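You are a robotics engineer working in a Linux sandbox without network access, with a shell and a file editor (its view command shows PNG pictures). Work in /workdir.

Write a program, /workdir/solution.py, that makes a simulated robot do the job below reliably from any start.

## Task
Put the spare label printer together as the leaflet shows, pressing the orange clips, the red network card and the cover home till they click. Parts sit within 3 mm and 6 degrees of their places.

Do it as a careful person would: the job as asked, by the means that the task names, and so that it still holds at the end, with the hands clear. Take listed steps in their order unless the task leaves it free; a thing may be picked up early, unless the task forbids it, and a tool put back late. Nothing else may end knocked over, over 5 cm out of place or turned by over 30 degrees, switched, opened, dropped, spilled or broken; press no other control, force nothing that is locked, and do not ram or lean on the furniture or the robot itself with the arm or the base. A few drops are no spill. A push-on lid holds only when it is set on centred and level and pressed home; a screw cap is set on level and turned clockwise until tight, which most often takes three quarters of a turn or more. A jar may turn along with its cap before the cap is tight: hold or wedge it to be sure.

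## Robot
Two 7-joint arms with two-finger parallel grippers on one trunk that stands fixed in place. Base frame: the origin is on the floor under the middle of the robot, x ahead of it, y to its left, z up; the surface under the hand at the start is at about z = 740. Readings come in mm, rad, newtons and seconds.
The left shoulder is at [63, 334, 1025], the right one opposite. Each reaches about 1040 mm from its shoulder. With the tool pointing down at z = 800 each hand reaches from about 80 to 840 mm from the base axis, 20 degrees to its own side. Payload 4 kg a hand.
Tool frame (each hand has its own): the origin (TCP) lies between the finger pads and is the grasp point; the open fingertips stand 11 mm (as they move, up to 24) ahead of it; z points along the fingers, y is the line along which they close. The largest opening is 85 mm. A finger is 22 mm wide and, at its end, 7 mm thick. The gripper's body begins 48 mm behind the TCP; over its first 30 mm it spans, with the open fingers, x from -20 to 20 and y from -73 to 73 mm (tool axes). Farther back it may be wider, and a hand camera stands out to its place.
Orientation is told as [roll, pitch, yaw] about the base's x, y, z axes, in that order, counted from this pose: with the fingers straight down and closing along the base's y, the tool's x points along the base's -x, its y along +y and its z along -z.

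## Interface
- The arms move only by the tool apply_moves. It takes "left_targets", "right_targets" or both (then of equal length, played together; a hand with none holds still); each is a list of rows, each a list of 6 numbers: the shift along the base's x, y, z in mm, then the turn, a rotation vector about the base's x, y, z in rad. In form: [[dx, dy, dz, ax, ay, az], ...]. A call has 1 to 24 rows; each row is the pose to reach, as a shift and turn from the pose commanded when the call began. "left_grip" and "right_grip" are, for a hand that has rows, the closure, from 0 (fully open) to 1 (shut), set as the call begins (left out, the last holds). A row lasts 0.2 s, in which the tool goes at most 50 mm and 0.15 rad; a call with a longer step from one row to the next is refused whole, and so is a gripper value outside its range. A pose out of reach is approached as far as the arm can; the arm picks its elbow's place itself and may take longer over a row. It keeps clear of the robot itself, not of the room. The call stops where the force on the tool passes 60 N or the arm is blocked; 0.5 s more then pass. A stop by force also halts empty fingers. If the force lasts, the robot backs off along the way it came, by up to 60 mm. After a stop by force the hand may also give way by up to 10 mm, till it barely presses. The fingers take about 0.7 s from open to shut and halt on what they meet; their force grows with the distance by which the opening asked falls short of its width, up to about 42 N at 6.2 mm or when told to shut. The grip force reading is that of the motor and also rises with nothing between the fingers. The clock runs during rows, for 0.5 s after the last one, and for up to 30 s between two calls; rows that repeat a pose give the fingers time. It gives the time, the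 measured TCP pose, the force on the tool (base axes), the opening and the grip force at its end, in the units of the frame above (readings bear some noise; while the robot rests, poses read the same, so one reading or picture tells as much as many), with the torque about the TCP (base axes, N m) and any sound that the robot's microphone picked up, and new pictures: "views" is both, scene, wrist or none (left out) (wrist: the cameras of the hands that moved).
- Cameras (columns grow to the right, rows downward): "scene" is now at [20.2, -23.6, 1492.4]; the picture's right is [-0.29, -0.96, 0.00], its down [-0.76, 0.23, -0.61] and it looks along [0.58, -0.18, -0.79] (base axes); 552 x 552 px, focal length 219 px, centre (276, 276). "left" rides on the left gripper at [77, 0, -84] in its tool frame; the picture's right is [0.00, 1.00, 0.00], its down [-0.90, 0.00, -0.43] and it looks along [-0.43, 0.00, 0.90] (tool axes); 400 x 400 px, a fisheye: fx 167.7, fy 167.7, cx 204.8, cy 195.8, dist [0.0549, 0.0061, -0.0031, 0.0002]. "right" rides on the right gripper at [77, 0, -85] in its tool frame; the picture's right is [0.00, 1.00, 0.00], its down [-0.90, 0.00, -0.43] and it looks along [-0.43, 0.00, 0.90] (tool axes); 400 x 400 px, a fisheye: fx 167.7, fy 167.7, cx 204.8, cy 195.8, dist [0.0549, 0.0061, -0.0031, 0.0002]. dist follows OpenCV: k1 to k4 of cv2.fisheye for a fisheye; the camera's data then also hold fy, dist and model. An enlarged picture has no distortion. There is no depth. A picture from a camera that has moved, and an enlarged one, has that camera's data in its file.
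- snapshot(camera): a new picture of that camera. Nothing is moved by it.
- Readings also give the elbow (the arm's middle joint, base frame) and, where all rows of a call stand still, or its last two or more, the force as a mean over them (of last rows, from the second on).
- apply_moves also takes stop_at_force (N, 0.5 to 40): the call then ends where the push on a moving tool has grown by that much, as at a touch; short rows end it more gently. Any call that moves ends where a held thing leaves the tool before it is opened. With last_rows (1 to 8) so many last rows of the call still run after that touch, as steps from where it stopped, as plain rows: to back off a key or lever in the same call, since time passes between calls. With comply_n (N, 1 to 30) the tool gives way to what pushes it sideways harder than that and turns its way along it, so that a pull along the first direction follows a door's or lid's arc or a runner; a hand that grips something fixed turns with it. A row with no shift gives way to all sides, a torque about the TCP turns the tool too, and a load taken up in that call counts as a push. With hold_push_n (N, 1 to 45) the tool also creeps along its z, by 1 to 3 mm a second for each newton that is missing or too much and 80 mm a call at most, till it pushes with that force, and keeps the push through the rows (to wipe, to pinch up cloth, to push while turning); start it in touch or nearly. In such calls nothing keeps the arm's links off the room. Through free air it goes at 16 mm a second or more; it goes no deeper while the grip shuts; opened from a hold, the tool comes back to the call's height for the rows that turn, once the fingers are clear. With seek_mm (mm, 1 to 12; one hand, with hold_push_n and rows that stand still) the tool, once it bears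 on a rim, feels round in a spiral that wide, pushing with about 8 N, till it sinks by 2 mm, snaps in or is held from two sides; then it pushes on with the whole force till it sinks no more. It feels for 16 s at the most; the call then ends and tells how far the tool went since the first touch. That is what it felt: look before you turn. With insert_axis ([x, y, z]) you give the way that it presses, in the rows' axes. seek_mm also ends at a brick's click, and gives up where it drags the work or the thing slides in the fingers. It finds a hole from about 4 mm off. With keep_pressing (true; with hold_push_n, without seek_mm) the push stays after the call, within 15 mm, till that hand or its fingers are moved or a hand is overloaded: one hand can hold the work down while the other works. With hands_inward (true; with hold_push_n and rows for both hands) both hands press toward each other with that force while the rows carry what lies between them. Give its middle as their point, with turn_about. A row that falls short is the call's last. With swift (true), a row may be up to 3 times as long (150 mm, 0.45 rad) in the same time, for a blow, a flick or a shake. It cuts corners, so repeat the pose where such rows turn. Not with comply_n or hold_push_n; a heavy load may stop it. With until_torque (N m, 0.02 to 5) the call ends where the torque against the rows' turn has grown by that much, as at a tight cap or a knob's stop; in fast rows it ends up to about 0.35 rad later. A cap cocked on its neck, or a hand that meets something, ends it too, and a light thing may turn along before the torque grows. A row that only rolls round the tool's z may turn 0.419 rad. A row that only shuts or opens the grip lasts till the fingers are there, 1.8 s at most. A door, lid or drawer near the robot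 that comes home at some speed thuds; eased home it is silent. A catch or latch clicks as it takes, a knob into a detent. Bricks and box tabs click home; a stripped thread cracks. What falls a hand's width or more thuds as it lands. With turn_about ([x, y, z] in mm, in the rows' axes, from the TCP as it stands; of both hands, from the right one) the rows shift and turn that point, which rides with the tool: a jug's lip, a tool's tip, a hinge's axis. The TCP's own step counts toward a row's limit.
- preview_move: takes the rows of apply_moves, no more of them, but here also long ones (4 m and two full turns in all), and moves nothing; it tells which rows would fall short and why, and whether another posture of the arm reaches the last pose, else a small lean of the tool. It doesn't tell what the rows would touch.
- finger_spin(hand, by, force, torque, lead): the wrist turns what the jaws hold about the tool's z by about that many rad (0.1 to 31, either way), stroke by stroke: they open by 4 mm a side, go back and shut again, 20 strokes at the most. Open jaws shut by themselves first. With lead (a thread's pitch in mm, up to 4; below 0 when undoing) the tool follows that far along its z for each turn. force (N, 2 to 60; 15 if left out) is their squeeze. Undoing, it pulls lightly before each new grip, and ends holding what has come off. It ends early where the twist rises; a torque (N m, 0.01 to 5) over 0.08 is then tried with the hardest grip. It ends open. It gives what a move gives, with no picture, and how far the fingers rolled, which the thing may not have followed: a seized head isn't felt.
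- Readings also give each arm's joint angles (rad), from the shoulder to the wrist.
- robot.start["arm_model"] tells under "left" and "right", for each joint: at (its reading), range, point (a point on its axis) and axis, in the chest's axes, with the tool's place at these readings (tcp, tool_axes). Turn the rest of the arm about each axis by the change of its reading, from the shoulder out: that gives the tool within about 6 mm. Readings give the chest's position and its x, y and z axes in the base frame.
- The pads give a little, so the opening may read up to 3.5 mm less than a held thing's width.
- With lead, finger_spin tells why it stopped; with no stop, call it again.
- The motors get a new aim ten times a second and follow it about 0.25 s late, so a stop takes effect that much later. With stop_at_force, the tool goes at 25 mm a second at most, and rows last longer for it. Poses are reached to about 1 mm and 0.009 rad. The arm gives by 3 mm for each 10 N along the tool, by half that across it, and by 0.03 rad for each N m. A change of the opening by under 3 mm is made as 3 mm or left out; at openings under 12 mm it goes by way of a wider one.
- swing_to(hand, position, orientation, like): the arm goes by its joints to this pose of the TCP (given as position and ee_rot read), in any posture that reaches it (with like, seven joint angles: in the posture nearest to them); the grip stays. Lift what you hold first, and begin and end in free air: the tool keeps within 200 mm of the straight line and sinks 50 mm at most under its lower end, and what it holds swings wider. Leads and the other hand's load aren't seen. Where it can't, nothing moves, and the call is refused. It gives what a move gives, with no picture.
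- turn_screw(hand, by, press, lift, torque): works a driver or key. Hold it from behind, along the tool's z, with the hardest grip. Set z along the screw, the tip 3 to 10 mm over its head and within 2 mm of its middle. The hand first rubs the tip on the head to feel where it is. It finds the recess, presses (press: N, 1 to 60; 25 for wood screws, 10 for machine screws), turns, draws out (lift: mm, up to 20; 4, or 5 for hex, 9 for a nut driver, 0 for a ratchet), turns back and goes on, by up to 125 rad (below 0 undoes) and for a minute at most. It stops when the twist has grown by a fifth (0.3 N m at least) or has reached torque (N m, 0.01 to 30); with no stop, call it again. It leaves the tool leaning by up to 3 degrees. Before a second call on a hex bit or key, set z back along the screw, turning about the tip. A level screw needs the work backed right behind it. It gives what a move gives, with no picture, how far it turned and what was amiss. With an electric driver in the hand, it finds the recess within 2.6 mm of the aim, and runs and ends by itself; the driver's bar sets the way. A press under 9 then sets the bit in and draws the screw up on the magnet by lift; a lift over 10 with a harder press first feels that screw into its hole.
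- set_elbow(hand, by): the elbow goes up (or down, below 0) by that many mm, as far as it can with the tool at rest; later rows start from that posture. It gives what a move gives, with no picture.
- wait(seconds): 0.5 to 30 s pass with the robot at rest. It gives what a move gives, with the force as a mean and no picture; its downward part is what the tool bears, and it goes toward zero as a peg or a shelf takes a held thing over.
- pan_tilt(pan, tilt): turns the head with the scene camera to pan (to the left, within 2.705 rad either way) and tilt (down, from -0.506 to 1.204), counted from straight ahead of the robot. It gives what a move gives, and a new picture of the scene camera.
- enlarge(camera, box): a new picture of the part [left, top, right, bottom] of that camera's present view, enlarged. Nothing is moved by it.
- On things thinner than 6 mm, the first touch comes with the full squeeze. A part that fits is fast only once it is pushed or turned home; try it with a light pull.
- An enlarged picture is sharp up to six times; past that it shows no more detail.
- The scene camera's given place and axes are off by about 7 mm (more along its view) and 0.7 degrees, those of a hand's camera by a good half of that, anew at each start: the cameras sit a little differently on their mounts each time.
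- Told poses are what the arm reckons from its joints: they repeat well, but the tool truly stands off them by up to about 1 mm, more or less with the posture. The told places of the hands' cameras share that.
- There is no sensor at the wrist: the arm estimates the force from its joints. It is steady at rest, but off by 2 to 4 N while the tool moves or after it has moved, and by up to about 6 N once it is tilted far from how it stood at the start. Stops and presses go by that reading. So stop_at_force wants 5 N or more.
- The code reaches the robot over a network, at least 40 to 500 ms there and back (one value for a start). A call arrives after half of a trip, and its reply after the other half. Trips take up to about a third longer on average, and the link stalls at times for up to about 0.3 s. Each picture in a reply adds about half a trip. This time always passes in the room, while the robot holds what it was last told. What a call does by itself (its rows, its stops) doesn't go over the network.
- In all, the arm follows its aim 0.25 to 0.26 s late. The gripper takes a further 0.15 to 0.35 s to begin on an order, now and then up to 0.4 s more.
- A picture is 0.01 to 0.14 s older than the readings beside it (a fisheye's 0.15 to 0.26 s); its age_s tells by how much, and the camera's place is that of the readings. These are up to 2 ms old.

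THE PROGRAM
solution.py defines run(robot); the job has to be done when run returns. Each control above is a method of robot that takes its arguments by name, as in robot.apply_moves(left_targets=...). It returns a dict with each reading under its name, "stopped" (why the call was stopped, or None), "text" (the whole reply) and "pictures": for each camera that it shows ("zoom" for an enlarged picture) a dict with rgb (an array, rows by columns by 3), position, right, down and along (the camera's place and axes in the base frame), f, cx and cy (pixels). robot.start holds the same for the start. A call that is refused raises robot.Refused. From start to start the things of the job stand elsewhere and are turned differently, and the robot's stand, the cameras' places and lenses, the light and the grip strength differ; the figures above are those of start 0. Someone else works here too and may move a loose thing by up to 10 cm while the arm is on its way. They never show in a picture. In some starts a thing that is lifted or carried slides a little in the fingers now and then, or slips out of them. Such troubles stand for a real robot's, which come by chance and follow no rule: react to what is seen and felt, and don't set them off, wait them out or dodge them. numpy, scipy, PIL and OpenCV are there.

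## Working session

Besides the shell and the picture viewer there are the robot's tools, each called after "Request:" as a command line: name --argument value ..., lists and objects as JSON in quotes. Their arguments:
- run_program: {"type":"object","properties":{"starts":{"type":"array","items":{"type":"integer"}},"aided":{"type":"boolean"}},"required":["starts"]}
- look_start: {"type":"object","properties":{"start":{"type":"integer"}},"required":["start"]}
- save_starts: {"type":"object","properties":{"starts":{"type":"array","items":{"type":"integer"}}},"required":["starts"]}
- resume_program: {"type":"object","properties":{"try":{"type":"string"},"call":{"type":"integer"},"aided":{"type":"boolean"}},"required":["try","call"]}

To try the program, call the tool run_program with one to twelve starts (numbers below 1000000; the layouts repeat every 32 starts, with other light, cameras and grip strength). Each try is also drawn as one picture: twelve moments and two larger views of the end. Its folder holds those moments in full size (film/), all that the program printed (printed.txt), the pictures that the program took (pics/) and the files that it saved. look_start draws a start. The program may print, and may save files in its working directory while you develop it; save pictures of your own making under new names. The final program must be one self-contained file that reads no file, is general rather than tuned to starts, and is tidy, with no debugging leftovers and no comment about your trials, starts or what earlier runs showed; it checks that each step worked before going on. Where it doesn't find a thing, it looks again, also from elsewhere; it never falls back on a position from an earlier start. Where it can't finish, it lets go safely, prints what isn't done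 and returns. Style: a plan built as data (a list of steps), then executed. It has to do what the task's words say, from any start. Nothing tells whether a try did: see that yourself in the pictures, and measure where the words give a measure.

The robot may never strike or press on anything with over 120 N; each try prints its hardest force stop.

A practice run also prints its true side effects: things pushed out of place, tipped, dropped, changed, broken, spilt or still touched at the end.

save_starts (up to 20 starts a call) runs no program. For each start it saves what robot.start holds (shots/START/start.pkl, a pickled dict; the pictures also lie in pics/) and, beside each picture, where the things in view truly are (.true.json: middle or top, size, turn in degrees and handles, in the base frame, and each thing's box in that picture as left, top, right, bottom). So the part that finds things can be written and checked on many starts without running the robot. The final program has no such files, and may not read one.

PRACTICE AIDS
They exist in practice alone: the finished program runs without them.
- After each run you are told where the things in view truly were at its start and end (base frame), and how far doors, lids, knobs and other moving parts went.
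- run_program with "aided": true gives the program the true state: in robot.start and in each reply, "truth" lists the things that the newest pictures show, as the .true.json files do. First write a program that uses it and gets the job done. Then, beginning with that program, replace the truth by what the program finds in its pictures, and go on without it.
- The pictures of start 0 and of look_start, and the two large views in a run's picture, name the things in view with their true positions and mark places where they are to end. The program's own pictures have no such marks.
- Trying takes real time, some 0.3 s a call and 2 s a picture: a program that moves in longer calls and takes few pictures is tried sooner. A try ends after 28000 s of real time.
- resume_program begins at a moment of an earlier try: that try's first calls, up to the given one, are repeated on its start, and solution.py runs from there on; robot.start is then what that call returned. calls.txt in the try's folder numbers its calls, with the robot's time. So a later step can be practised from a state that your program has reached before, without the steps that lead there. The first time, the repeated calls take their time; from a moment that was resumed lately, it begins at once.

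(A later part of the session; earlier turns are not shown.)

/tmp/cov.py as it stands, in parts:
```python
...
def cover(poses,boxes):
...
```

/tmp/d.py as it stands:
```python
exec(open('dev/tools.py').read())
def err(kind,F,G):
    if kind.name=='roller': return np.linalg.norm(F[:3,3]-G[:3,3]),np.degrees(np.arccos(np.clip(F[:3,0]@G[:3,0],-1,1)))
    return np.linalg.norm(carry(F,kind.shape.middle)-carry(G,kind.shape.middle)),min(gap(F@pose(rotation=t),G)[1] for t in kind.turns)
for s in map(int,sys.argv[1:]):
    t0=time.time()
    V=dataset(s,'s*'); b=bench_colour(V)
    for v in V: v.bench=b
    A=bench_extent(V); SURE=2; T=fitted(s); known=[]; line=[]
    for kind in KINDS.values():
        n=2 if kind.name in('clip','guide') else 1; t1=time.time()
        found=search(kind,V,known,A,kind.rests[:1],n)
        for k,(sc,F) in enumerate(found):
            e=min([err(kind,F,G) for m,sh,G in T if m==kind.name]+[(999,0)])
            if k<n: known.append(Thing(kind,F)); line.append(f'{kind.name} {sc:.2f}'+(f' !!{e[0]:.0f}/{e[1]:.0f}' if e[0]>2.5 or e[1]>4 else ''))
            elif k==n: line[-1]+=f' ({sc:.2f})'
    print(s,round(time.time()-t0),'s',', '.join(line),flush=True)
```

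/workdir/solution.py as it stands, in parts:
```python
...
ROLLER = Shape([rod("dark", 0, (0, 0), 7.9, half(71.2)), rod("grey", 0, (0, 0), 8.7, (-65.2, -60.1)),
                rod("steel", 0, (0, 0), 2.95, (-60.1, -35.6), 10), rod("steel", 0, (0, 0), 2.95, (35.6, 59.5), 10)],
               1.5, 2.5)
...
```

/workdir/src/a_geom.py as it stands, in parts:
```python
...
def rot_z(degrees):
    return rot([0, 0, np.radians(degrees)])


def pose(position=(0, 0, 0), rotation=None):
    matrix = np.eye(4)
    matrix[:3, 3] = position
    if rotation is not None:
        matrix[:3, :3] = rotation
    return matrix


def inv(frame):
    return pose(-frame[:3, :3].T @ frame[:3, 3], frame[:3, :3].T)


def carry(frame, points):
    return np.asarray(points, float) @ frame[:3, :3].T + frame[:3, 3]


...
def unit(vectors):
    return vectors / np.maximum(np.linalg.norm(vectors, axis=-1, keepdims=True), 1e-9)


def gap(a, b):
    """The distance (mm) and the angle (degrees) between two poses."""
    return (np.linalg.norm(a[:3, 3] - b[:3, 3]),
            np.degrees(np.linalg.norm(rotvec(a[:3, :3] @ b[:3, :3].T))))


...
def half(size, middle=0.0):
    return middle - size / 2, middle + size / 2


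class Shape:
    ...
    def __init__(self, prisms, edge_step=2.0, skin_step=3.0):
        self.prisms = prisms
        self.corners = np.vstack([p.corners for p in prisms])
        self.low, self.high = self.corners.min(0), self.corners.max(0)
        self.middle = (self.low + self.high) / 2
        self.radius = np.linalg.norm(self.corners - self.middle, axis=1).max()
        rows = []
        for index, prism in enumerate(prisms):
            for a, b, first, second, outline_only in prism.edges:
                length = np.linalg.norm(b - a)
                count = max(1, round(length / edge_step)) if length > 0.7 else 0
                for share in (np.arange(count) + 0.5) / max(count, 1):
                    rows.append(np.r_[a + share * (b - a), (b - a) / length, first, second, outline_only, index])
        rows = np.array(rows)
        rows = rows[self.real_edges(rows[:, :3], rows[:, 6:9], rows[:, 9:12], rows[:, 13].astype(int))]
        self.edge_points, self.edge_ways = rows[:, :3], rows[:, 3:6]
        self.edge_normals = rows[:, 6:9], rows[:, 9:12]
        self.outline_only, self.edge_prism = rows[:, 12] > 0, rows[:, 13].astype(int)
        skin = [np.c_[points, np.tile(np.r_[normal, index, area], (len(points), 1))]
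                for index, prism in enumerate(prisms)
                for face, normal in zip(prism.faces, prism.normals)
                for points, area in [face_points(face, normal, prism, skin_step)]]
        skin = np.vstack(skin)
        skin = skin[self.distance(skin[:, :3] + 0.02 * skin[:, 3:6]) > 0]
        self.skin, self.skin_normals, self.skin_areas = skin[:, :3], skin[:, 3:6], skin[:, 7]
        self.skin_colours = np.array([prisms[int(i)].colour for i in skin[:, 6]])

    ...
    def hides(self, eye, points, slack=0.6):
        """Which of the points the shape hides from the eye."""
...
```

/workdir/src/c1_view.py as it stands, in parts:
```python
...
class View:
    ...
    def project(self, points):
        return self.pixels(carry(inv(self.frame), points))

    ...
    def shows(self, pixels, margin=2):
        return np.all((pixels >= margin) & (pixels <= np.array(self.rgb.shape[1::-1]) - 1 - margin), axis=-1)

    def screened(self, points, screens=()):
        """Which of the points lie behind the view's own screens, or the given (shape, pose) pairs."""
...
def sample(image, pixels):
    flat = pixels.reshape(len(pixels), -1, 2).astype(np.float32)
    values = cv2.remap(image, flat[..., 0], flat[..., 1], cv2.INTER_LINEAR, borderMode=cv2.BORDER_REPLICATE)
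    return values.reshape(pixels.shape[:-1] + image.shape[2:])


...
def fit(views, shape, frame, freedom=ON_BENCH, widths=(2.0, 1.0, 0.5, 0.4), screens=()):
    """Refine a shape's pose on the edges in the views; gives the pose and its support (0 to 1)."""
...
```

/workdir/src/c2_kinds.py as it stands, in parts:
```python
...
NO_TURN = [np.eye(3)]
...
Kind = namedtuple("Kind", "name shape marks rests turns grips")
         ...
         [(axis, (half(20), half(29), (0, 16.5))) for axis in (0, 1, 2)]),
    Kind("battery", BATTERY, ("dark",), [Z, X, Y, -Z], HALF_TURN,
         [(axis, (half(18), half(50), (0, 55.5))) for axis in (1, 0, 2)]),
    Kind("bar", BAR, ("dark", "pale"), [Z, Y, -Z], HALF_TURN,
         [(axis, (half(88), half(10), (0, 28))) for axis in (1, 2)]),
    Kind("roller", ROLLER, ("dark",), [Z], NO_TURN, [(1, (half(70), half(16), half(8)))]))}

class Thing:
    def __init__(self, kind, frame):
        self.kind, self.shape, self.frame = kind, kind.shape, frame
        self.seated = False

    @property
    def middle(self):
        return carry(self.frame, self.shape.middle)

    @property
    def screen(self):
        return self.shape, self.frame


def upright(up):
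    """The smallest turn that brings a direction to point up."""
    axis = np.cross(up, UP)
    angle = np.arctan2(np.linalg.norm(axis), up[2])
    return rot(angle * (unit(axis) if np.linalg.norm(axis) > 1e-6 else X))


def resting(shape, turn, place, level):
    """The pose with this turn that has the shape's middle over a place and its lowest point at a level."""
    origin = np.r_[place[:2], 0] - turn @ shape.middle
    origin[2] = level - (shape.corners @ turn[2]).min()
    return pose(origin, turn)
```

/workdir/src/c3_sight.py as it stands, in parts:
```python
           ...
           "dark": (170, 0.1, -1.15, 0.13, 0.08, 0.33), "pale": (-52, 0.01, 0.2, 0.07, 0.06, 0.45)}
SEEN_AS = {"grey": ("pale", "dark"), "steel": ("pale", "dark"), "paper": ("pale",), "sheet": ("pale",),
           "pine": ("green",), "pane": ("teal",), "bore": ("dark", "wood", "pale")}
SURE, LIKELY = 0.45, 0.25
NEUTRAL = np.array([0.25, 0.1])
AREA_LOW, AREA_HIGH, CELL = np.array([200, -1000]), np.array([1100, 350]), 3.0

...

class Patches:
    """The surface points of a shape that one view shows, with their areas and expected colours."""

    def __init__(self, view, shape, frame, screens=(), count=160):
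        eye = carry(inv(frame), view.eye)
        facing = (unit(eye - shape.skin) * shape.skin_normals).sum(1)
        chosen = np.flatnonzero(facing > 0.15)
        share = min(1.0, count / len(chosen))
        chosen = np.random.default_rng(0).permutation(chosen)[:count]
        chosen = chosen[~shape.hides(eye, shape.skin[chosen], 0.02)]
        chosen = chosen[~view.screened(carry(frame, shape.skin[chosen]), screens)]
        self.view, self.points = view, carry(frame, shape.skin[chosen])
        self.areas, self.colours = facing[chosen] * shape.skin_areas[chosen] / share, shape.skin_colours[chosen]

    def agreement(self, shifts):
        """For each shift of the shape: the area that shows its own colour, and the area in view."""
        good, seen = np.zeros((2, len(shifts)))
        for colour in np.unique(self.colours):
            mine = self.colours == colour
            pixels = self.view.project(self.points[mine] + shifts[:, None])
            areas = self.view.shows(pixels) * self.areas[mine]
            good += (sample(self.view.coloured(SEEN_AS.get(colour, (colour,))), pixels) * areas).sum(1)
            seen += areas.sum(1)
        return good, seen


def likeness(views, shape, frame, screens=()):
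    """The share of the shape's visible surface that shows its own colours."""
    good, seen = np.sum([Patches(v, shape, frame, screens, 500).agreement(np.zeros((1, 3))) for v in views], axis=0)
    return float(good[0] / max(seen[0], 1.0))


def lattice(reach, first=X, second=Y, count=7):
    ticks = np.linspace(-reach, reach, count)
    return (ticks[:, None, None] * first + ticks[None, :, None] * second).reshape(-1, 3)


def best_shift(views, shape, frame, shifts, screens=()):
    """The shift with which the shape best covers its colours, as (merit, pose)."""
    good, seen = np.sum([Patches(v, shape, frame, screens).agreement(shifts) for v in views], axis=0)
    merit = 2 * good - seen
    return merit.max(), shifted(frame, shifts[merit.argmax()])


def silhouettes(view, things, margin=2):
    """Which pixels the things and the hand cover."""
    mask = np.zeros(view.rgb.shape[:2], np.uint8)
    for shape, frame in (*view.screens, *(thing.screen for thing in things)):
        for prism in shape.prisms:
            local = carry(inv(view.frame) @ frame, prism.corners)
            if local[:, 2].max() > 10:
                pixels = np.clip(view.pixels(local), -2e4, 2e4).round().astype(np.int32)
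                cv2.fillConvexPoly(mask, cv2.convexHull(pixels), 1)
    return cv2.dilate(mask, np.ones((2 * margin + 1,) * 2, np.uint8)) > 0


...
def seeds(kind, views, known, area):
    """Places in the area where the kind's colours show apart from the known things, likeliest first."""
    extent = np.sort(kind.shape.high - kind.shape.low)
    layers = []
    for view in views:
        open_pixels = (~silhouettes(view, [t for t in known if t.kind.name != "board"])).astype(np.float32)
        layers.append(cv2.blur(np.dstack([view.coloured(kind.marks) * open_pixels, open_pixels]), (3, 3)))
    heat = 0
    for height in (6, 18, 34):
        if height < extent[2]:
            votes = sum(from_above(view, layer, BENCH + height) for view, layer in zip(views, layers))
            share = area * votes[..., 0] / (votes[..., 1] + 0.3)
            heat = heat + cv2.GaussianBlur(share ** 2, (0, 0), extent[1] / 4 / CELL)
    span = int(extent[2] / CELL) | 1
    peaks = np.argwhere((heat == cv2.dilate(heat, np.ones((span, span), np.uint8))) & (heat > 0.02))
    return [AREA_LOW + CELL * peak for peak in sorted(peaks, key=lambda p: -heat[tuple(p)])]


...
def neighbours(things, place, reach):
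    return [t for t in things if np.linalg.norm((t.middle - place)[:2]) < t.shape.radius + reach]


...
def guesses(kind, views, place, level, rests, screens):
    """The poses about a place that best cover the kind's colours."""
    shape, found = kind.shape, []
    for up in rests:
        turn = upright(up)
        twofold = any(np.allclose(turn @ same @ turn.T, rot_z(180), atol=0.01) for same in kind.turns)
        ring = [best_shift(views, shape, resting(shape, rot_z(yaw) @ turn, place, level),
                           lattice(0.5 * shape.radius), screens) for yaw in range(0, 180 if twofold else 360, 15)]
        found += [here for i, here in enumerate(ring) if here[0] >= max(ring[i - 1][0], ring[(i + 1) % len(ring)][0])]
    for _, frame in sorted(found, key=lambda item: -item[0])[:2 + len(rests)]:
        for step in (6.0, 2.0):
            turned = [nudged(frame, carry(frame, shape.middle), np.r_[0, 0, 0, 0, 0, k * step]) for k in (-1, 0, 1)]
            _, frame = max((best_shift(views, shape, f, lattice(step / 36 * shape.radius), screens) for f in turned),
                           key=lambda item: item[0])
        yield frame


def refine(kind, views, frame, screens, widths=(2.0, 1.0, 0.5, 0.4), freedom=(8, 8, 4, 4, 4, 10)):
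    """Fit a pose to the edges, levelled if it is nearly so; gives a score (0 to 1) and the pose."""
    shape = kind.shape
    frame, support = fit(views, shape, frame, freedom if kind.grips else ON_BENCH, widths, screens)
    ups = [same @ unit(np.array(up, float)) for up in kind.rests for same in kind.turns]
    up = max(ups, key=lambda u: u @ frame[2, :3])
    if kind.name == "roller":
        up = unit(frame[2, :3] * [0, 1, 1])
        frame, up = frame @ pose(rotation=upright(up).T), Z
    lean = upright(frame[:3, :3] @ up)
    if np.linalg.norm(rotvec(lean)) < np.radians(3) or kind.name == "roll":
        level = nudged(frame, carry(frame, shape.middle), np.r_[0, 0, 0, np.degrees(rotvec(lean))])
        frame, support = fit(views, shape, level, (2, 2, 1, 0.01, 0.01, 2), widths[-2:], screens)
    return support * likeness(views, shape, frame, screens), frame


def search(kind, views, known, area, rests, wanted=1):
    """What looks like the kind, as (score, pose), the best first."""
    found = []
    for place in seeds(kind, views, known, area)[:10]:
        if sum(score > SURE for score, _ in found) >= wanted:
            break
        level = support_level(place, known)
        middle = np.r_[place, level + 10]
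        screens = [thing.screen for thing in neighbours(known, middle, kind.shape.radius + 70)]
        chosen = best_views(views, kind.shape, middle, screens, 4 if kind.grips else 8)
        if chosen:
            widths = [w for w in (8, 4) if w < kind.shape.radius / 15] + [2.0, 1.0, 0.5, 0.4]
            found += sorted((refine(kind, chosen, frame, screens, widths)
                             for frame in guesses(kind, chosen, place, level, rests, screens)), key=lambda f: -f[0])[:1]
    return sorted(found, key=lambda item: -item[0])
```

```bash
cd /workdir && python3 - <<'EOF'
s=open('src/c3_sight.py').read()
a=s.index('def likeness'); b=s.index('def lattice')
s=s[:a]+'''def likeness(views, shape, frame, screens=()):
    """The share of the shape's surface that shows its own colours; less if little of it is in view."""
    patches = [Patches(view, shape, frame, screens, 500) for view in views]
    good, seen = np.sum([p.agreement(np.zeros((1, 3))) for p in patches], axis=0)
    return float(good[0] / max(seen[0], 0.6 * np.mean([p.whole for p in patches])))


'''+s[b:]
s=s.replace('''        chosen = chosen[~view.screened(carry(frame, shape.skin[chosen]), screens)]
        self.view, self.points = view, carry(frame, shape.skin[chosen])
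        self.areas, self.colours = facing[chosen] * shape.skin_areas[chosen] / share, shape.skin_colours[chosen]
''','''        self.view, self.points, self.colours = view, carry(frame, shape.skin[chosen]), shape.skin_colours[chosen]
        areas = facing[chosen] * shape.skin_areas[chosen] / share
        self.whole, self.areas = areas.sum(), areas * ~view.screened(self.points, screens)
''')
s=s.replace('"sheet": ("pale",),','"sheet": ("pale", "dark", "teal"),')
a=s.index('def refine'); b=s.index('def search')
s=s[:a]+'''def judge(views, shape, frame, freedom, widths, screens):
    """Fit a pose to the edges; gives a score (0 to 1) for edges and colours together, and the pose."""
    frame, support = fit(views, shape, frame, freedom, widths, screens)
    return support * likeness(views, shape, frame, screens), frame


def refine(kind, views, frame, screens, widths=(2.0, 1.0, 0.5, 0.4)):
    """Fit a resting thing; it is taken to lean or lie higher only where that fits clearly better."""
    score, level = judge(views, kind.shape, frame, (8, 8, 0.6, 0.01, 0.01, 10), widths, screens)
    if not kind.grips:
        return score, level
    free_score, free = judge(views, kind.shape, level, (8, 8, 4, 5, 5, 10), (2.0, *widths[-4:]), screens)
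    return (free_score, squared(kind, free)) if free_score > 1.12 * score else (score, level)


def squared(kind, frame):
    """The pose of a round part with the spin about its axis taken out."""
    if kind.name in ("roller", "roll") and abs(frame[2, 0]) < 0.9:
        return frame @ pose(rotation=upright(unit(frame[2, :3] * [0, 1, 1])).T)
    return frame


'''+s[b:]
s=s.replace('''        ring = [best_shift(views, shape, resting(shape, rot_z(yaw) @ turn, place, level),
                           lattice(0.5 * shape.radius), screens) for yaw in range(0, 180 if twofold else 360, 15)]
''','''        yaws = range(-120, -59, 10) if kind.name == "leaflet" else range(0, 180 if twofold else 360, 15)
        ring = [best_shift(views, shape, resting(shape, rot_z(yaw) @ turn, place, level),
                           lattice(0.5 * shape.radius), screens) for yaw in yaws]
''')
s=s.replace("for step in (6.0, 2.0):","for step in (6.0, 2.0, 0.7)[:2 + (shape.radius > 100)]:")
s=s.replace("widths = [w for w in (8, 4) if w < kind.shape.radius / 15] + [2.0, 1.0, 0.5, 0.4]","widths = [4.0] * (kind.shape.radius > 60) + [2.0, 1.0, 0.5, 0.4]")
open('src/c3_sight.py','w').write(s)
s=open('src/c2_kinds.py').read()
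r='''    Kind("roller", ROLLER, ("dark",), [Z], NO_TURN, [(1, (half(70), half(16), half(8)))]))}'''
s=s.replace(''' for axis in (1, 2)]),\n'''+r,''' for axis in (1, 2)]))}''').replace('''    Kind("battery"''',r[:-2]+''',\n    Kind("battery"''')
open('src/c2_kinds.py','w').write(s)
EOF
(python3 /tmp/d.py 0 1 2 3 4 5 6 7 > /tmp/o1 2>&1 &  python3 /tmp/d.py 8 9 10 11 12 13 14 15 > /tmp/o2 2>&1; wait); cat /tmp/o1 /tmp/o2
```

```text
Traceback (most recent call last):
  File "/tmp/d.py", line 12, in <module>
    found=search(kind,V,known,A,kind.rests[:1],n)
  File "src", line 765, in search
TypeError: can't multiply sequence by non-int of type 'numpy.bool'
Traceback (most recent call last):
  File "/tmp/d.py", line 12, in <module>
    found=search(kind,V,known,A,kind.rests[:1],n)
  File "src", line 765, in search
TypeError: can't multiply sequence by non-int of type 'numpy.bool'
```

```bash
cd /workdir && sed -i 's/self.radius = np.linalg.norm(self.corners - self.middle, axis=1).max()/self.radius = float(np.linalg.norm(self.corners - self.middle, axis=1).max())/' src/a_geom.py; export OMP_NUM_THREADS=1 OPENBLAS_NUM_THREADS=1; (python3 /tmp/d.py 0 1 2 3 4 5 6 7 > /tmp/o1 2>&1 &  python3 /tmp/d.py 8 9 10 11 12 13 14 15 > /tmp/o2 2>&1; wait); cat /tmp/o1 /tmp/o2
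```

```text
0 31 s leaflet 0.67 !!9/0 (0.56), base 0.61 (0.10), board 0.45, cover 0.71 (0.00), roll 0.81 (0.24), guide 0.79, guide 0.65, card 0.72 (0.32), head 0.61 (0.00), clip 0.77, clip 0.72 (0.02), roller 0.60 (0.20), battery 0.54 (0.21), bar 0.43 (0.31)
1 31 s leaflet 0.81 (0.03), base 0.59 (0.09), board 0.46, cover 0.68, roll 0.69 (0.27), guide 0.69, guide 0.67, card 0.63 (0.32), head 0.55 (0.02), clip 0.72, clip 0.63, roller 0.59 (0.23), battery 0.49 (0.23), bar 0.45 (0.33)
2 32 s leaflet 0.54 !!33/0 (0.27), base 0.63 (0.12), board 0.43, cover 0.66 (0.01), roll 0.71 (0.41), guide 0.71, guide 0.65, card 0.79 (0.33), head 0.58 (0.08), clip 0.74, clip 0.65 (0.07), roller 0.64 (0.26), battery 0.63 (0.34), bar 0.45 (0.28)
3 31 s leaflet 0.80 (0.07), base 0.60 (0.13), board 0.44, cover 0.56, roll 0.72 (0.25), guide 0.61, guide 0.57, card 0.63 (0.13), head 0.67 (0.06), clip 0.73, clip 0.68, roller 0.60 (0.29), battery 0.60 (0.40), bar 0.48 (0.33)
4 34 s leaflet 0.79 (0.60), base 0.56 (0.18), board 0.41, cover 0.65 (0.01), roll 0.69 (0.20), guide 0.61, guide 0.59, card 0.64 (0.23), head 0.64 (0.03), clip 0.68, clip 0.63 (0.02), roller 0.58 (0.43), battery 0.43 (0.15), bar 0.57 (0.51)
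5 32 s leaflet 0.62 !!921/0 (0.39), base 0.49 (0.17), board 0.42, cover 0.60, roll 0.65 (0.20), guide 0.60, guide 0.54 (0.01), card 0.56 (0.29), head 0.50 (0.05), clip 0.66, clip 0.54, roller 0.48 (0.24), battery 0.47 (0.29), bar 0.61 !!512/48 (0.41)
6 32 s leaflet 0.56 !!922/2 (0.47), base 0.61 (0.17), board 0.34 !!0/180, cover 0.69, roll 0.74 (0.24), guide 0.68, guide 0.68 (0.01), card 0.66 (0.33), head 0.71 (0.11), clip 0.76, clip 0.68 (0.03), roller 0.58 (0.35), battery 0.50 (0.17), bar 0.35 !!537/38 (0.21)
7 32 s leaflet 0.79 (0.57), base 0.58 (0.12), board 0.43, cover 0.68 (0.01), roll 0.76 (0.28), guide 0.66, guide 0.65, card 0.70 (0.32), head 0.54 (0.02), clip 0.69, clip 0.67 (0.01), roller 0.62 (0.41), battery 0.46 (0.31), bar 0.52 !!518/42 (0.49)
8 29 s leaflet 0.57 !!19/0 (0.30), base 0.65 (0.11), board 0.45, cover 0.66 (0.01), roll 0.77 (0.29), guide 0.73, guide 0.68, card 0.72 (0.32), head 0.69 (0.03), clip 0.76, clip 0.66 (0.01), roller 0.63 (0.22), battery 0.49 (0.20), bar 0.48 (0.20)
9 36 s leaflet 0.57 !!34/0 (0.54), base 0.58 (0.13), board 0.40, cover 0.70 (0.01), roll 0.61 (0.28), guide 0.62, guide 0.53, card 0.61 (0.35), head 0.62 (0.07), clip 0.70, clip 0.66 (0.03), roller 0.63 (0.20), battery 0.38 (0.26), bar 0.52 !!305/57 (0.43)
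10 37 s leaflet 0.68 !!919/0 (0.56), base 0.59 (0.18), board 0.52, cover 0.64 (0.01), roll 0.74 (0.33), guide 0.63, guide 0.61 (0.01), card 0.63 (0.32), head 0.64 (0.10), clip 0.68, clip 0.66 (0.02), roller 0.60 (0.28), battery 0.56 (0.54), bar 0.45 (0.38)
11 35 s leaflet 0.56 !!953/0 (0.55), base 0.61 (0.17), board 0.41, cover 0.70, roll 0.25 !!311/32 (0.25), guide 0.73, guide 0.72 (0.01), card 0.64 (0.31), head 0.69 (0.15), clip 0.72, clip 0.66 (0.01), roller 0.63 (0.25), battery 0.47 (0.16), bar 0.47 (0.19)
12 32 s leaflet 0.56 !!33/0 (0.36), base 0.56 (0.10), board 0.35, cover 0.67 (0.00), roll 0.68 (0.29), guide 0.67, guide 0.49, card 0.60 (0.30), head 0.63 (0.06), clip 0.72, clip 0.64 (0.11), roller 0.55 (0.22), battery 0.47 (0.19), bar 0.58 (0.23)
13 35 s leaflet 0.67 !!908/2 (0.13), base 0.61 (0.21), board 0.45, cover 0.61 (0.01), roll 0.81 (0.22), guide 0.68, guide 0.65 (0.01), card 0.68 (0.20), head 0.64 (0.13), clip 0.78, clip 0.62 (0.01), roller 0.55 (0.20), battery 0.47 (0.26), bar 0.15 !!500/88 (0.12)
14 31 s leaflet 0.58 !!19/0 (0.17), base 0.59 (0.09), board 0.46, cover 0.62 (0.01), roll 0.74 (0.25), guide 0.81, guide 0.66, card 0.62 (0.31), head 0.64 (0.03), clip 0.77, clip 0.73 (0.00), roller 0.57 (0.36), battery 0.52 (0.22), bar 0.50 (0.46)
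15 28 s leaflet 0.77 (0.11), base 0.58 (0.03), board 0.46, cover 0.62 (0.01), roll 0.71 (0.14), guide 0.73, guide 0.68, card 0.68 (0.23), head 0.54, clip 0.75, clip 0.62, roller 0.59 (0.25), battery 0.45 (0.12), bar 0.49 !!4/0 (0.27)
```

```bash
cd /workdir && python3 - <<'EOF'
s=open('src/c3_sight.py').read()
a=s.index('class Patches'); b=s.index('def lattice')
s=s[:a]+'''class Patches:
    """A sample of the surface of a shape as one view shows it, with the colours to be expected."""

    def __init__(self, view, shape, frame, screens=(), count=200):
        eye = carry(inv(frame), view.eye)
        chosen = np.flatnonzero((unit(eye - shape.skin) * shape.skin_normals).sum(1) > 0.15)
        share = min(1.0, count / max(len(chosen), 1))
        chosen = np.random.default_rng(0).permutation(chosen)[:count]
        chosen = chosen[~shape.hides(eye, shape.skin[chosen], 0.02)]
        self.view, self.points, self.colours = view, carry(frame, shape.skin[chosen]), shape.skin_colours[chosen]
        self.areas = shape.skin_normals[chosen] @ frame[:3, :3].T * shape.skin_areas[chosen, None] / share
        self.open = ~view.screened(self.points, screens)

    def agreement(self, shifts):
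        """For each shift of the shape, as solid angles: what shows its own colour, what is in view, the whole."""
        points = self.points + shifts[:, None]
        rays, pixels = self.view.eye - points, self.view.project(points)
        whole = (rays * self.areas).sum(2) / (rays ** 2).sum(2) ** 1.5
        seen = whole * self.open * self.view.shows(pixels)
        good = np.zeros(len(shifts))
        for colour in np.unique(self.colours):
            mine = self.colours == colour
            good += (sample(self.view.coloured(SEEN_AS.get(colour, (colour,))), pixels[:, mine]) * seen[:, mine]).sum(1)
        return good, seen.sum(1), whole.sum(1)


def likeness(views, shape, frame, screens=()):
    """The share of the shape's surface that shows its own colours; less if little of it is in view."""
    good, seen, whole = np.sum([Patches(v, shape, frame, screens, 500).agreement(np.zeros((1, 3))) for v in views], 0)
    return float(good[0] / max(seen[0], 0.6 * whole[0] / len(views), 1e-9))


def apartness(views, shape, frame, screens):
    """The share of the rim round the shape that shows bare bench or board, where no known thing is."""
    bare, count = 40.0, 50.0
    for view in views:
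        reach = int(5 * view.focal / np.linalg.norm(view.eye - carry(frame, shape.middle))) + 3
        own = [(shape, frame)]
        rim = silhouettes(view, own, reach) & ~silhouettes(view, [*own, *view.screens, *screens], 3)
        bare, count = bare + view.coloured(("bench", "wood"))[rim].sum(), count + rim.sum()
    return float(bare / count)


'''+s[b:]
s=s.replace("good, seen = np.sum([Patches(v, shape, frame, screens).agreement(shifts)","good, seen, _ = np.sum([Patches(v, shape, frame, screens).agreement(shifts)")
s=s.replace('''def silhouettes(view, things, margin=2):
    """Which pixels the things and the hand cover."""
    mask = np.zeros(view.rgb.shape[:2], np.uint8)
    for shape, frame in (*view.screens, *(thing.screen for thing in things)):
''','''def screens_of(things):
    """The things that may hide another, as (shape, pose) pairs."""
    return [(thing.shape, thing.frame) for thing in things if thing.kind.name != "board"]


def silhouettes(view, screens, margin=2):
    """Which pixels the (shape, pose) pairs cover."""
    mask = np.zeros(view.rgb.shape[:2], np.uint8)
    for shape, frame in screens:
''')
s=s.replace('''silhouettes(view, [t for t in known if t.kind.name != "board"])''','''silhouettes(view, view.screens + screens_of(known))''')
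s=s.replace("screens = [thing.screen for thing in neighbours(known, middle, kind.shape.radius + 70)]","screens = screens_of(neighbours(known, middle, kind.shape.radius + 70))")
s=s.replace('''            found += sorted((refine(kind, chosen, frame, screens, widths)
                             for frame in guesses(kind, chosen, place, level, rests, screens)), key=lambda f: -f[0])[:1]
''','''            score, frame = max((refine(kind, chosen, frame, screens, widths)
                                for frame in guesses(kind, chosen, place, level, rests, screens)), key=lambda f: f[0])
            if all(gap(frame, other)[0] > 15 for _, other in found):
                found.append((score * apartness(chosen, kind.shape, frame, screens), frame))
''')
s=s.replace("np.array([1100, 350])","np.array([1100, 300])")
open('src/c3_sight.py','w').write(s)
s=open('src/c2_kinds.py').read()
s=s.replace('''
    @property
    def screen(self):
        return self.shape, self.frame
''','')
open('src/c2_kinds.py','w').write(s)
EOF
export OMP_NUM_THREADS=1 OPENBLAS_NUM_THREADS=1; (python3 /tmp/d.py 0 1 2 3 4 5 6 7 > /tmp/o1 2>&1 &  python3 /tmp/d.py 8 9 10 11 12 13 14 15 > /tmp/o2 2>&1; wait); cat /tmp/o1 /tmp/o2
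```

```text
0 35 s leaflet 0.65 (0.57), base 0.51 (0.05), board 0.44, cover 0.54 (0.01), roll 0.78 (0.12), guide 0.79, guide 0.57, card 0.71 (0.17), head 0.61 (0.00), clip 0.73, clip 0.71 (0.03), roller 0.56 (0.11), battery 0.51 (0.16), bar 0.38 (0.14)
1 39 s leaflet 0.58 !!898/0 (0.55), base 0.50 (0.20), board 0.46, cover 0.61, roll 0.66 (0.07), guide 0.69, guide 0.67 (0.00), card 0.63 (0.18), head 0.56 (0.00), clip 0.72, clip 0.63, roller 0.58 (0.10), battery 0.46 (0.11), bar 0.43 (0.25)
2 45 s leaflet 0.53 !!915/0 (0.17), base 0.51 (0.18), board 0.43, cover 0.60 (0.00), roll 0.66 (0.09), guide 0.66, guide 0.63 (0.00), card 0.78 (0.18), head 0.59 (0.01), clip 0.65, clip 0.62 (0.05), roller 0.59 (0.09), battery 0.58 (0.06), bar 0.39 (0.22)
3 40 s leaflet 0.60 !!887/0 (0.43), base 0.46 (0.14), board 0.40, cover 0.35, roll 0.68 (0.05), guide 0.61, guide 0.56 (0.00), card 0.62 (0.05), head 0.65 (0.01), clip 0.71, clip 0.65, roller 0.57 (0.10), battery 0.50 (0.17), bar 0.47 (0.13)
4 38 s leaflet 0.76 (0.45), base 0.42 (0.12), board 0.32 !!0/180, cover 0.57 (0.00), roll 0.62 (0.07), guide 0.57, guide 0.50, card 0.64 (0.11), head 0.62 (0.00), clip 0.66, clip 0.63 (0.02), roller 0.57 (0.08), battery 0.39 (0.12), bar 0.56 (0.10)
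5 39 s leaflet 0.56 !!888/0 (0.44), base 0.39 (0.18), board 0.42, cover 0.41, roll 0.60 (0.11), guide 0.52, guide 0.47 (0.00), card 0.57 (0.16), head 0.49 (0.01), clip 0.64, clip 0.54, roller 0.46 (0.11), battery 0.43 (0.09), bar 0.41 (0.28)
6 34 s leaflet 0.72 (0.57), base 0.52 (0.12), board 0.34 !!0/180, cover 0.58 (0.00), roll 0.69 (0.10), guide 0.67, guide 0.62, card 0.65 (0.18), head 0.67 (0.00), clip 0.69, clip 0.67 (0.05), roller 0.55 (0.10), battery 0.46 (0.26), bar 0.41 (0.13)
7 36 s leaflet 0.71 (0.55), base 0.48 (0.11), board 0.44, cover 0.64 (0.01), roll 0.71 (0.12), guide 0.58, guide 0.48, card 0.70 (0.18), head 0.54 (0.00), clip 0.67, clip 0.67 (0.01), roller 0.60 (0.10), battery 0.39 (0.10), bar 0.49 (0.15)
8 45 s leaflet 0.71 !!846/1 (0.59), base 0.57 (0.12), board 0.40, cover 0.54 (0.00), roll 0.71 (0.04), guide 0.65, guide 0.62 (0.00), card 0.72 (0.17), head 0.67 (0.01), clip 0.74, clip 0.64 (0.01), roller 0.60 (0.09), battery 0.43 (0.09), bar 0.48 (0.27)
9 46 s leaflet 0.53 !!913/0 (0.52), base 0.46 (0.20), board 0.40, cover 0.53 (0.00), roll 0.07 !!433/16 (0.07), guide 0.62, guide 0.51 (0.00), card 0.59 (0.09), head 0.62 (0.03), clip 0.66, clip 0.65, roller 0.60 (0.08), battery 0.30 (0.10), bar 0.26 !!437/60 (0.20)
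10 43 s leaflet 0.54 !!920/0 (0.49), base 0.46 (0.16), board 0.52, cover 0.57 (0.00), roll 0.68 (0.06), guide 0.60, guide 0.51 (0.00), card 0.62 (0.17), head 0.64 (0.06), clip 0.68, clip 0.66 (0.02), roller 0.57 (0.09), battery 0.54 (0.08), bar 0.40 (0.25)
11 40 s leaflet 0.59 !!914/0 (0.48), base 0.49 (0.18), board 0.36, cover 0.51, roll 0.07 !!420/11 (0.07), guide 0.72, guide 0.67 (0.00), card 0.63 (0.17), head 0.63 (0.01), clip 0.65, clip 0.64 (0.01), roller 0.59 (0.10), battery 0.38 (0.12), bar 0.43 (0.18)
12 40 s leaflet 0.56 !!911/0 (0.29), base 0.45 (0.16), board 0.34, cover 0.57 (0.00), roll 0.63 (0.06), guide 0.67, guide 0.42 (0.00), card 0.59 (0.17), head 0.62 (0.01), clip 0.71, clip 0.63 (0.03), roller 0.51 (0.07), battery 0.44 (0.13), bar 0.57 (0.22)
13 37 s leaflet 0.67 (0.54), base 0.48 (0.23), board 0.45, cover 0.50, roll 0.76 (0.29), guide 0.67, guide 0.60, card 0.67 (0.06), head 0.64 (0.02), clip 0.76, clip 0.61 (0.00), roller 0.53 (0.10), battery 0.38 (0.06), bar 0.45 (0.10)
14 43 s leaflet 0.58 !!911/0 (0.49), base 0.48 (0.15), board 0.45, cover 0.52 (0.00), roll 0.70 (0.06), guide 0.80, guide 0.55 (0.00), card 0.62 (0.17), head 0.64 (0.00), clip 0.73, clip 0.62 (0.01), roller 0.54 (0.11), battery 0.50 (0.12), bar 0.16 !!586/65 (0.12)
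15 31 s leaflet 0.77 (0.06), base 0.46 (0.06), board 0.45, cover 0.52 (0.00), roll 0.66 (0.09), guide 0.73, guide 0.64, card 0.67 (0.10), head 0.54, clip 0.68, clip 0.61, roller 0.57 (0.13), battery 0.35 (0.12), bar 0.49 !!4/0 (0.09)
```

```bash
cd /workdir && sed -i "s/in('clip','guide')/in('clip','guide','leaflet')/; s/SURE=2; //; s/if k<n: known/if k<n and sc>LIKELY: known/; s/elif k==n: line\[-1\]/elif k<=n: line[-1]/" /tmp/d.py && sed -i 's/SURE, LIKELY = 0.45, 0.25/SURE, LIKELY = 0.42, 0.25/' src/c3_sight.py; export OMP_NUM_THREADS=1 OPENBLAS_NUM_THREADS=1; (python3 /tmp/d.py 0 1 2 3 4 5 6 7 > /tmp/o1 2>&1 &  python3 /tmp/d.py 8 9 10 11 12 13 14 15 > /tmp/o2 2>&1; wait); cat /tmp/o1 /tmp/o2 | sed 's/leaflet/L/g; s/ 0\./ ./g; s/(0\./(./g'
```

```text
0 17 s L .65, L .57 !!911/1 (.07), base .51, board .44, cover .54, roll .78, guide .79, guide .57, card .71, head .61, clip .73, clip .71, roller .56, battery .51 (.05), bar .38 (.14)
1 15 s L .58 !!898/0, L .55 !!15/0, base .50, board .46, cover .61, roll .66, guide .69, guide .67, card .63, head .56, clip .72, clip .63, roller .58 (.07), battery .46, bar .43 (.08)
2 21 s L .53 !!915/0 (.17) (.07), base .51, board .43, cover .60, roll .66 (.06), guide .66, guide .63, card .78, head .59, clip .65, clip .62, roller .59 (.08), battery .58, bar .39 (.22)
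3 16 s L .60 !!887/0, L .43 !!18/0, base .46, board .40, cover .34, roll .68, guide .61, guide .56, card .62, head .65, clip .71, clip .65, roller .57 (.10), battery .50, bar .47 (.13)
4 27 s L .76, L .45 !!825/0 (.01), base .42 (.03), board .32 !!0/180, cover .57, roll .62, guide .57, guide .50, card .64 (.11), head .62, clip .66, clip .63, roller .57, battery .39 (.12), bar .56
5 25 s L .56 !!888/0, L .44 !!19/0 (.00), base .39 (.18), board .42, cover .41 (.00), roll .62, guide .52, guide .47, card .71 (.16), head .49, clip .64, clip .54, roller .46 (.08), battery .43 (.08), bar .41 (.11)
6 17 s L .72, L .57 !!885/2 (.11), base .52, board .34 !!0/180, cover .58, roll .69, guide .67, guide .62, card .65 (.18), head .67, clip .69, clip .67, roller .55 (.09), battery .46 (.26), bar .41 (.13)
7 18 s L .71, L .55 !!878/0 (.03), base .48, board .44, cover .64, roll .71, guide .58, guide .48, card .70 (.18), head .54, clip .67, clip .67, roller .60, battery .39 (.10), bar .49
8 21 s L .71 !!846/1, L .59 !!901/1 (.06), base .57, board .40, cover .54, roll .71 (.04), guide .65, guide .62, card .72 (.17), head .67, clip .74, clip .64, roller .60, battery .43, bar .48 (.27)
9 18 s L .53 !!913/0, L .52 !!21/0 (.05), base .46, board .40, cover .53, roll .58, guide .62, guide .51, card .59 (.09), head .62, clip .66, clip .65, roller .60, battery .30 (.10), bar .43 (.07)
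10 19 s L .54 !!920/0, L .49 !!29/0 (.04), base .46, board .52, cover .57, roll .68, guide .60, guide .51, card .62 (.17), head .64, clip .68, clip .66, roller .57, battery .54, bar .40 (.08)
11 19 s L .59 !!914/0, L .48 !!26/0 (.08), base .49, board .36, cover .51, roll .67, guide .72, guide .67, card .63 (.17), head .65, clip .65, clip .64, roller .59, battery .38 (.12), bar .43 (.07)
12 23 s L .56 !!911/0, L .29 !!972/0 (.16), base .45, board .34, cover .57, roll .63 (.06), guide .67, guide .42, card .59 (.17), head .62, clip .71, clip .63, roller .51 (.07), battery .44 (.09), bar .57 (.22)
13 16 s L .67, L .54 !!916/2 (.12), base .48, board .45, cover .50, roll .76, guide .67, guide .60, card .67, head .64, clip .76, clip .61, roller .53, battery .38 (.06), bar .45 (.10)
14 17 s L .58 !!911/0, L .49 !!34/0 (.09), base .48, board .45, cover .52, roll .70, guide .80, guide .55, card .62 (.17), head .64, clip .73, clip .62, roller .54 (.11), battery .50 (.05), bar .50 (.13)
15 17 s L .77 (.06), base .46, board .45, cover .52, roll .66, guide .73, guide .64, card .67 (.10), head .54, clip .68, clip .61, roller .57, battery .35 (.12), bar .49 !!4/0
```

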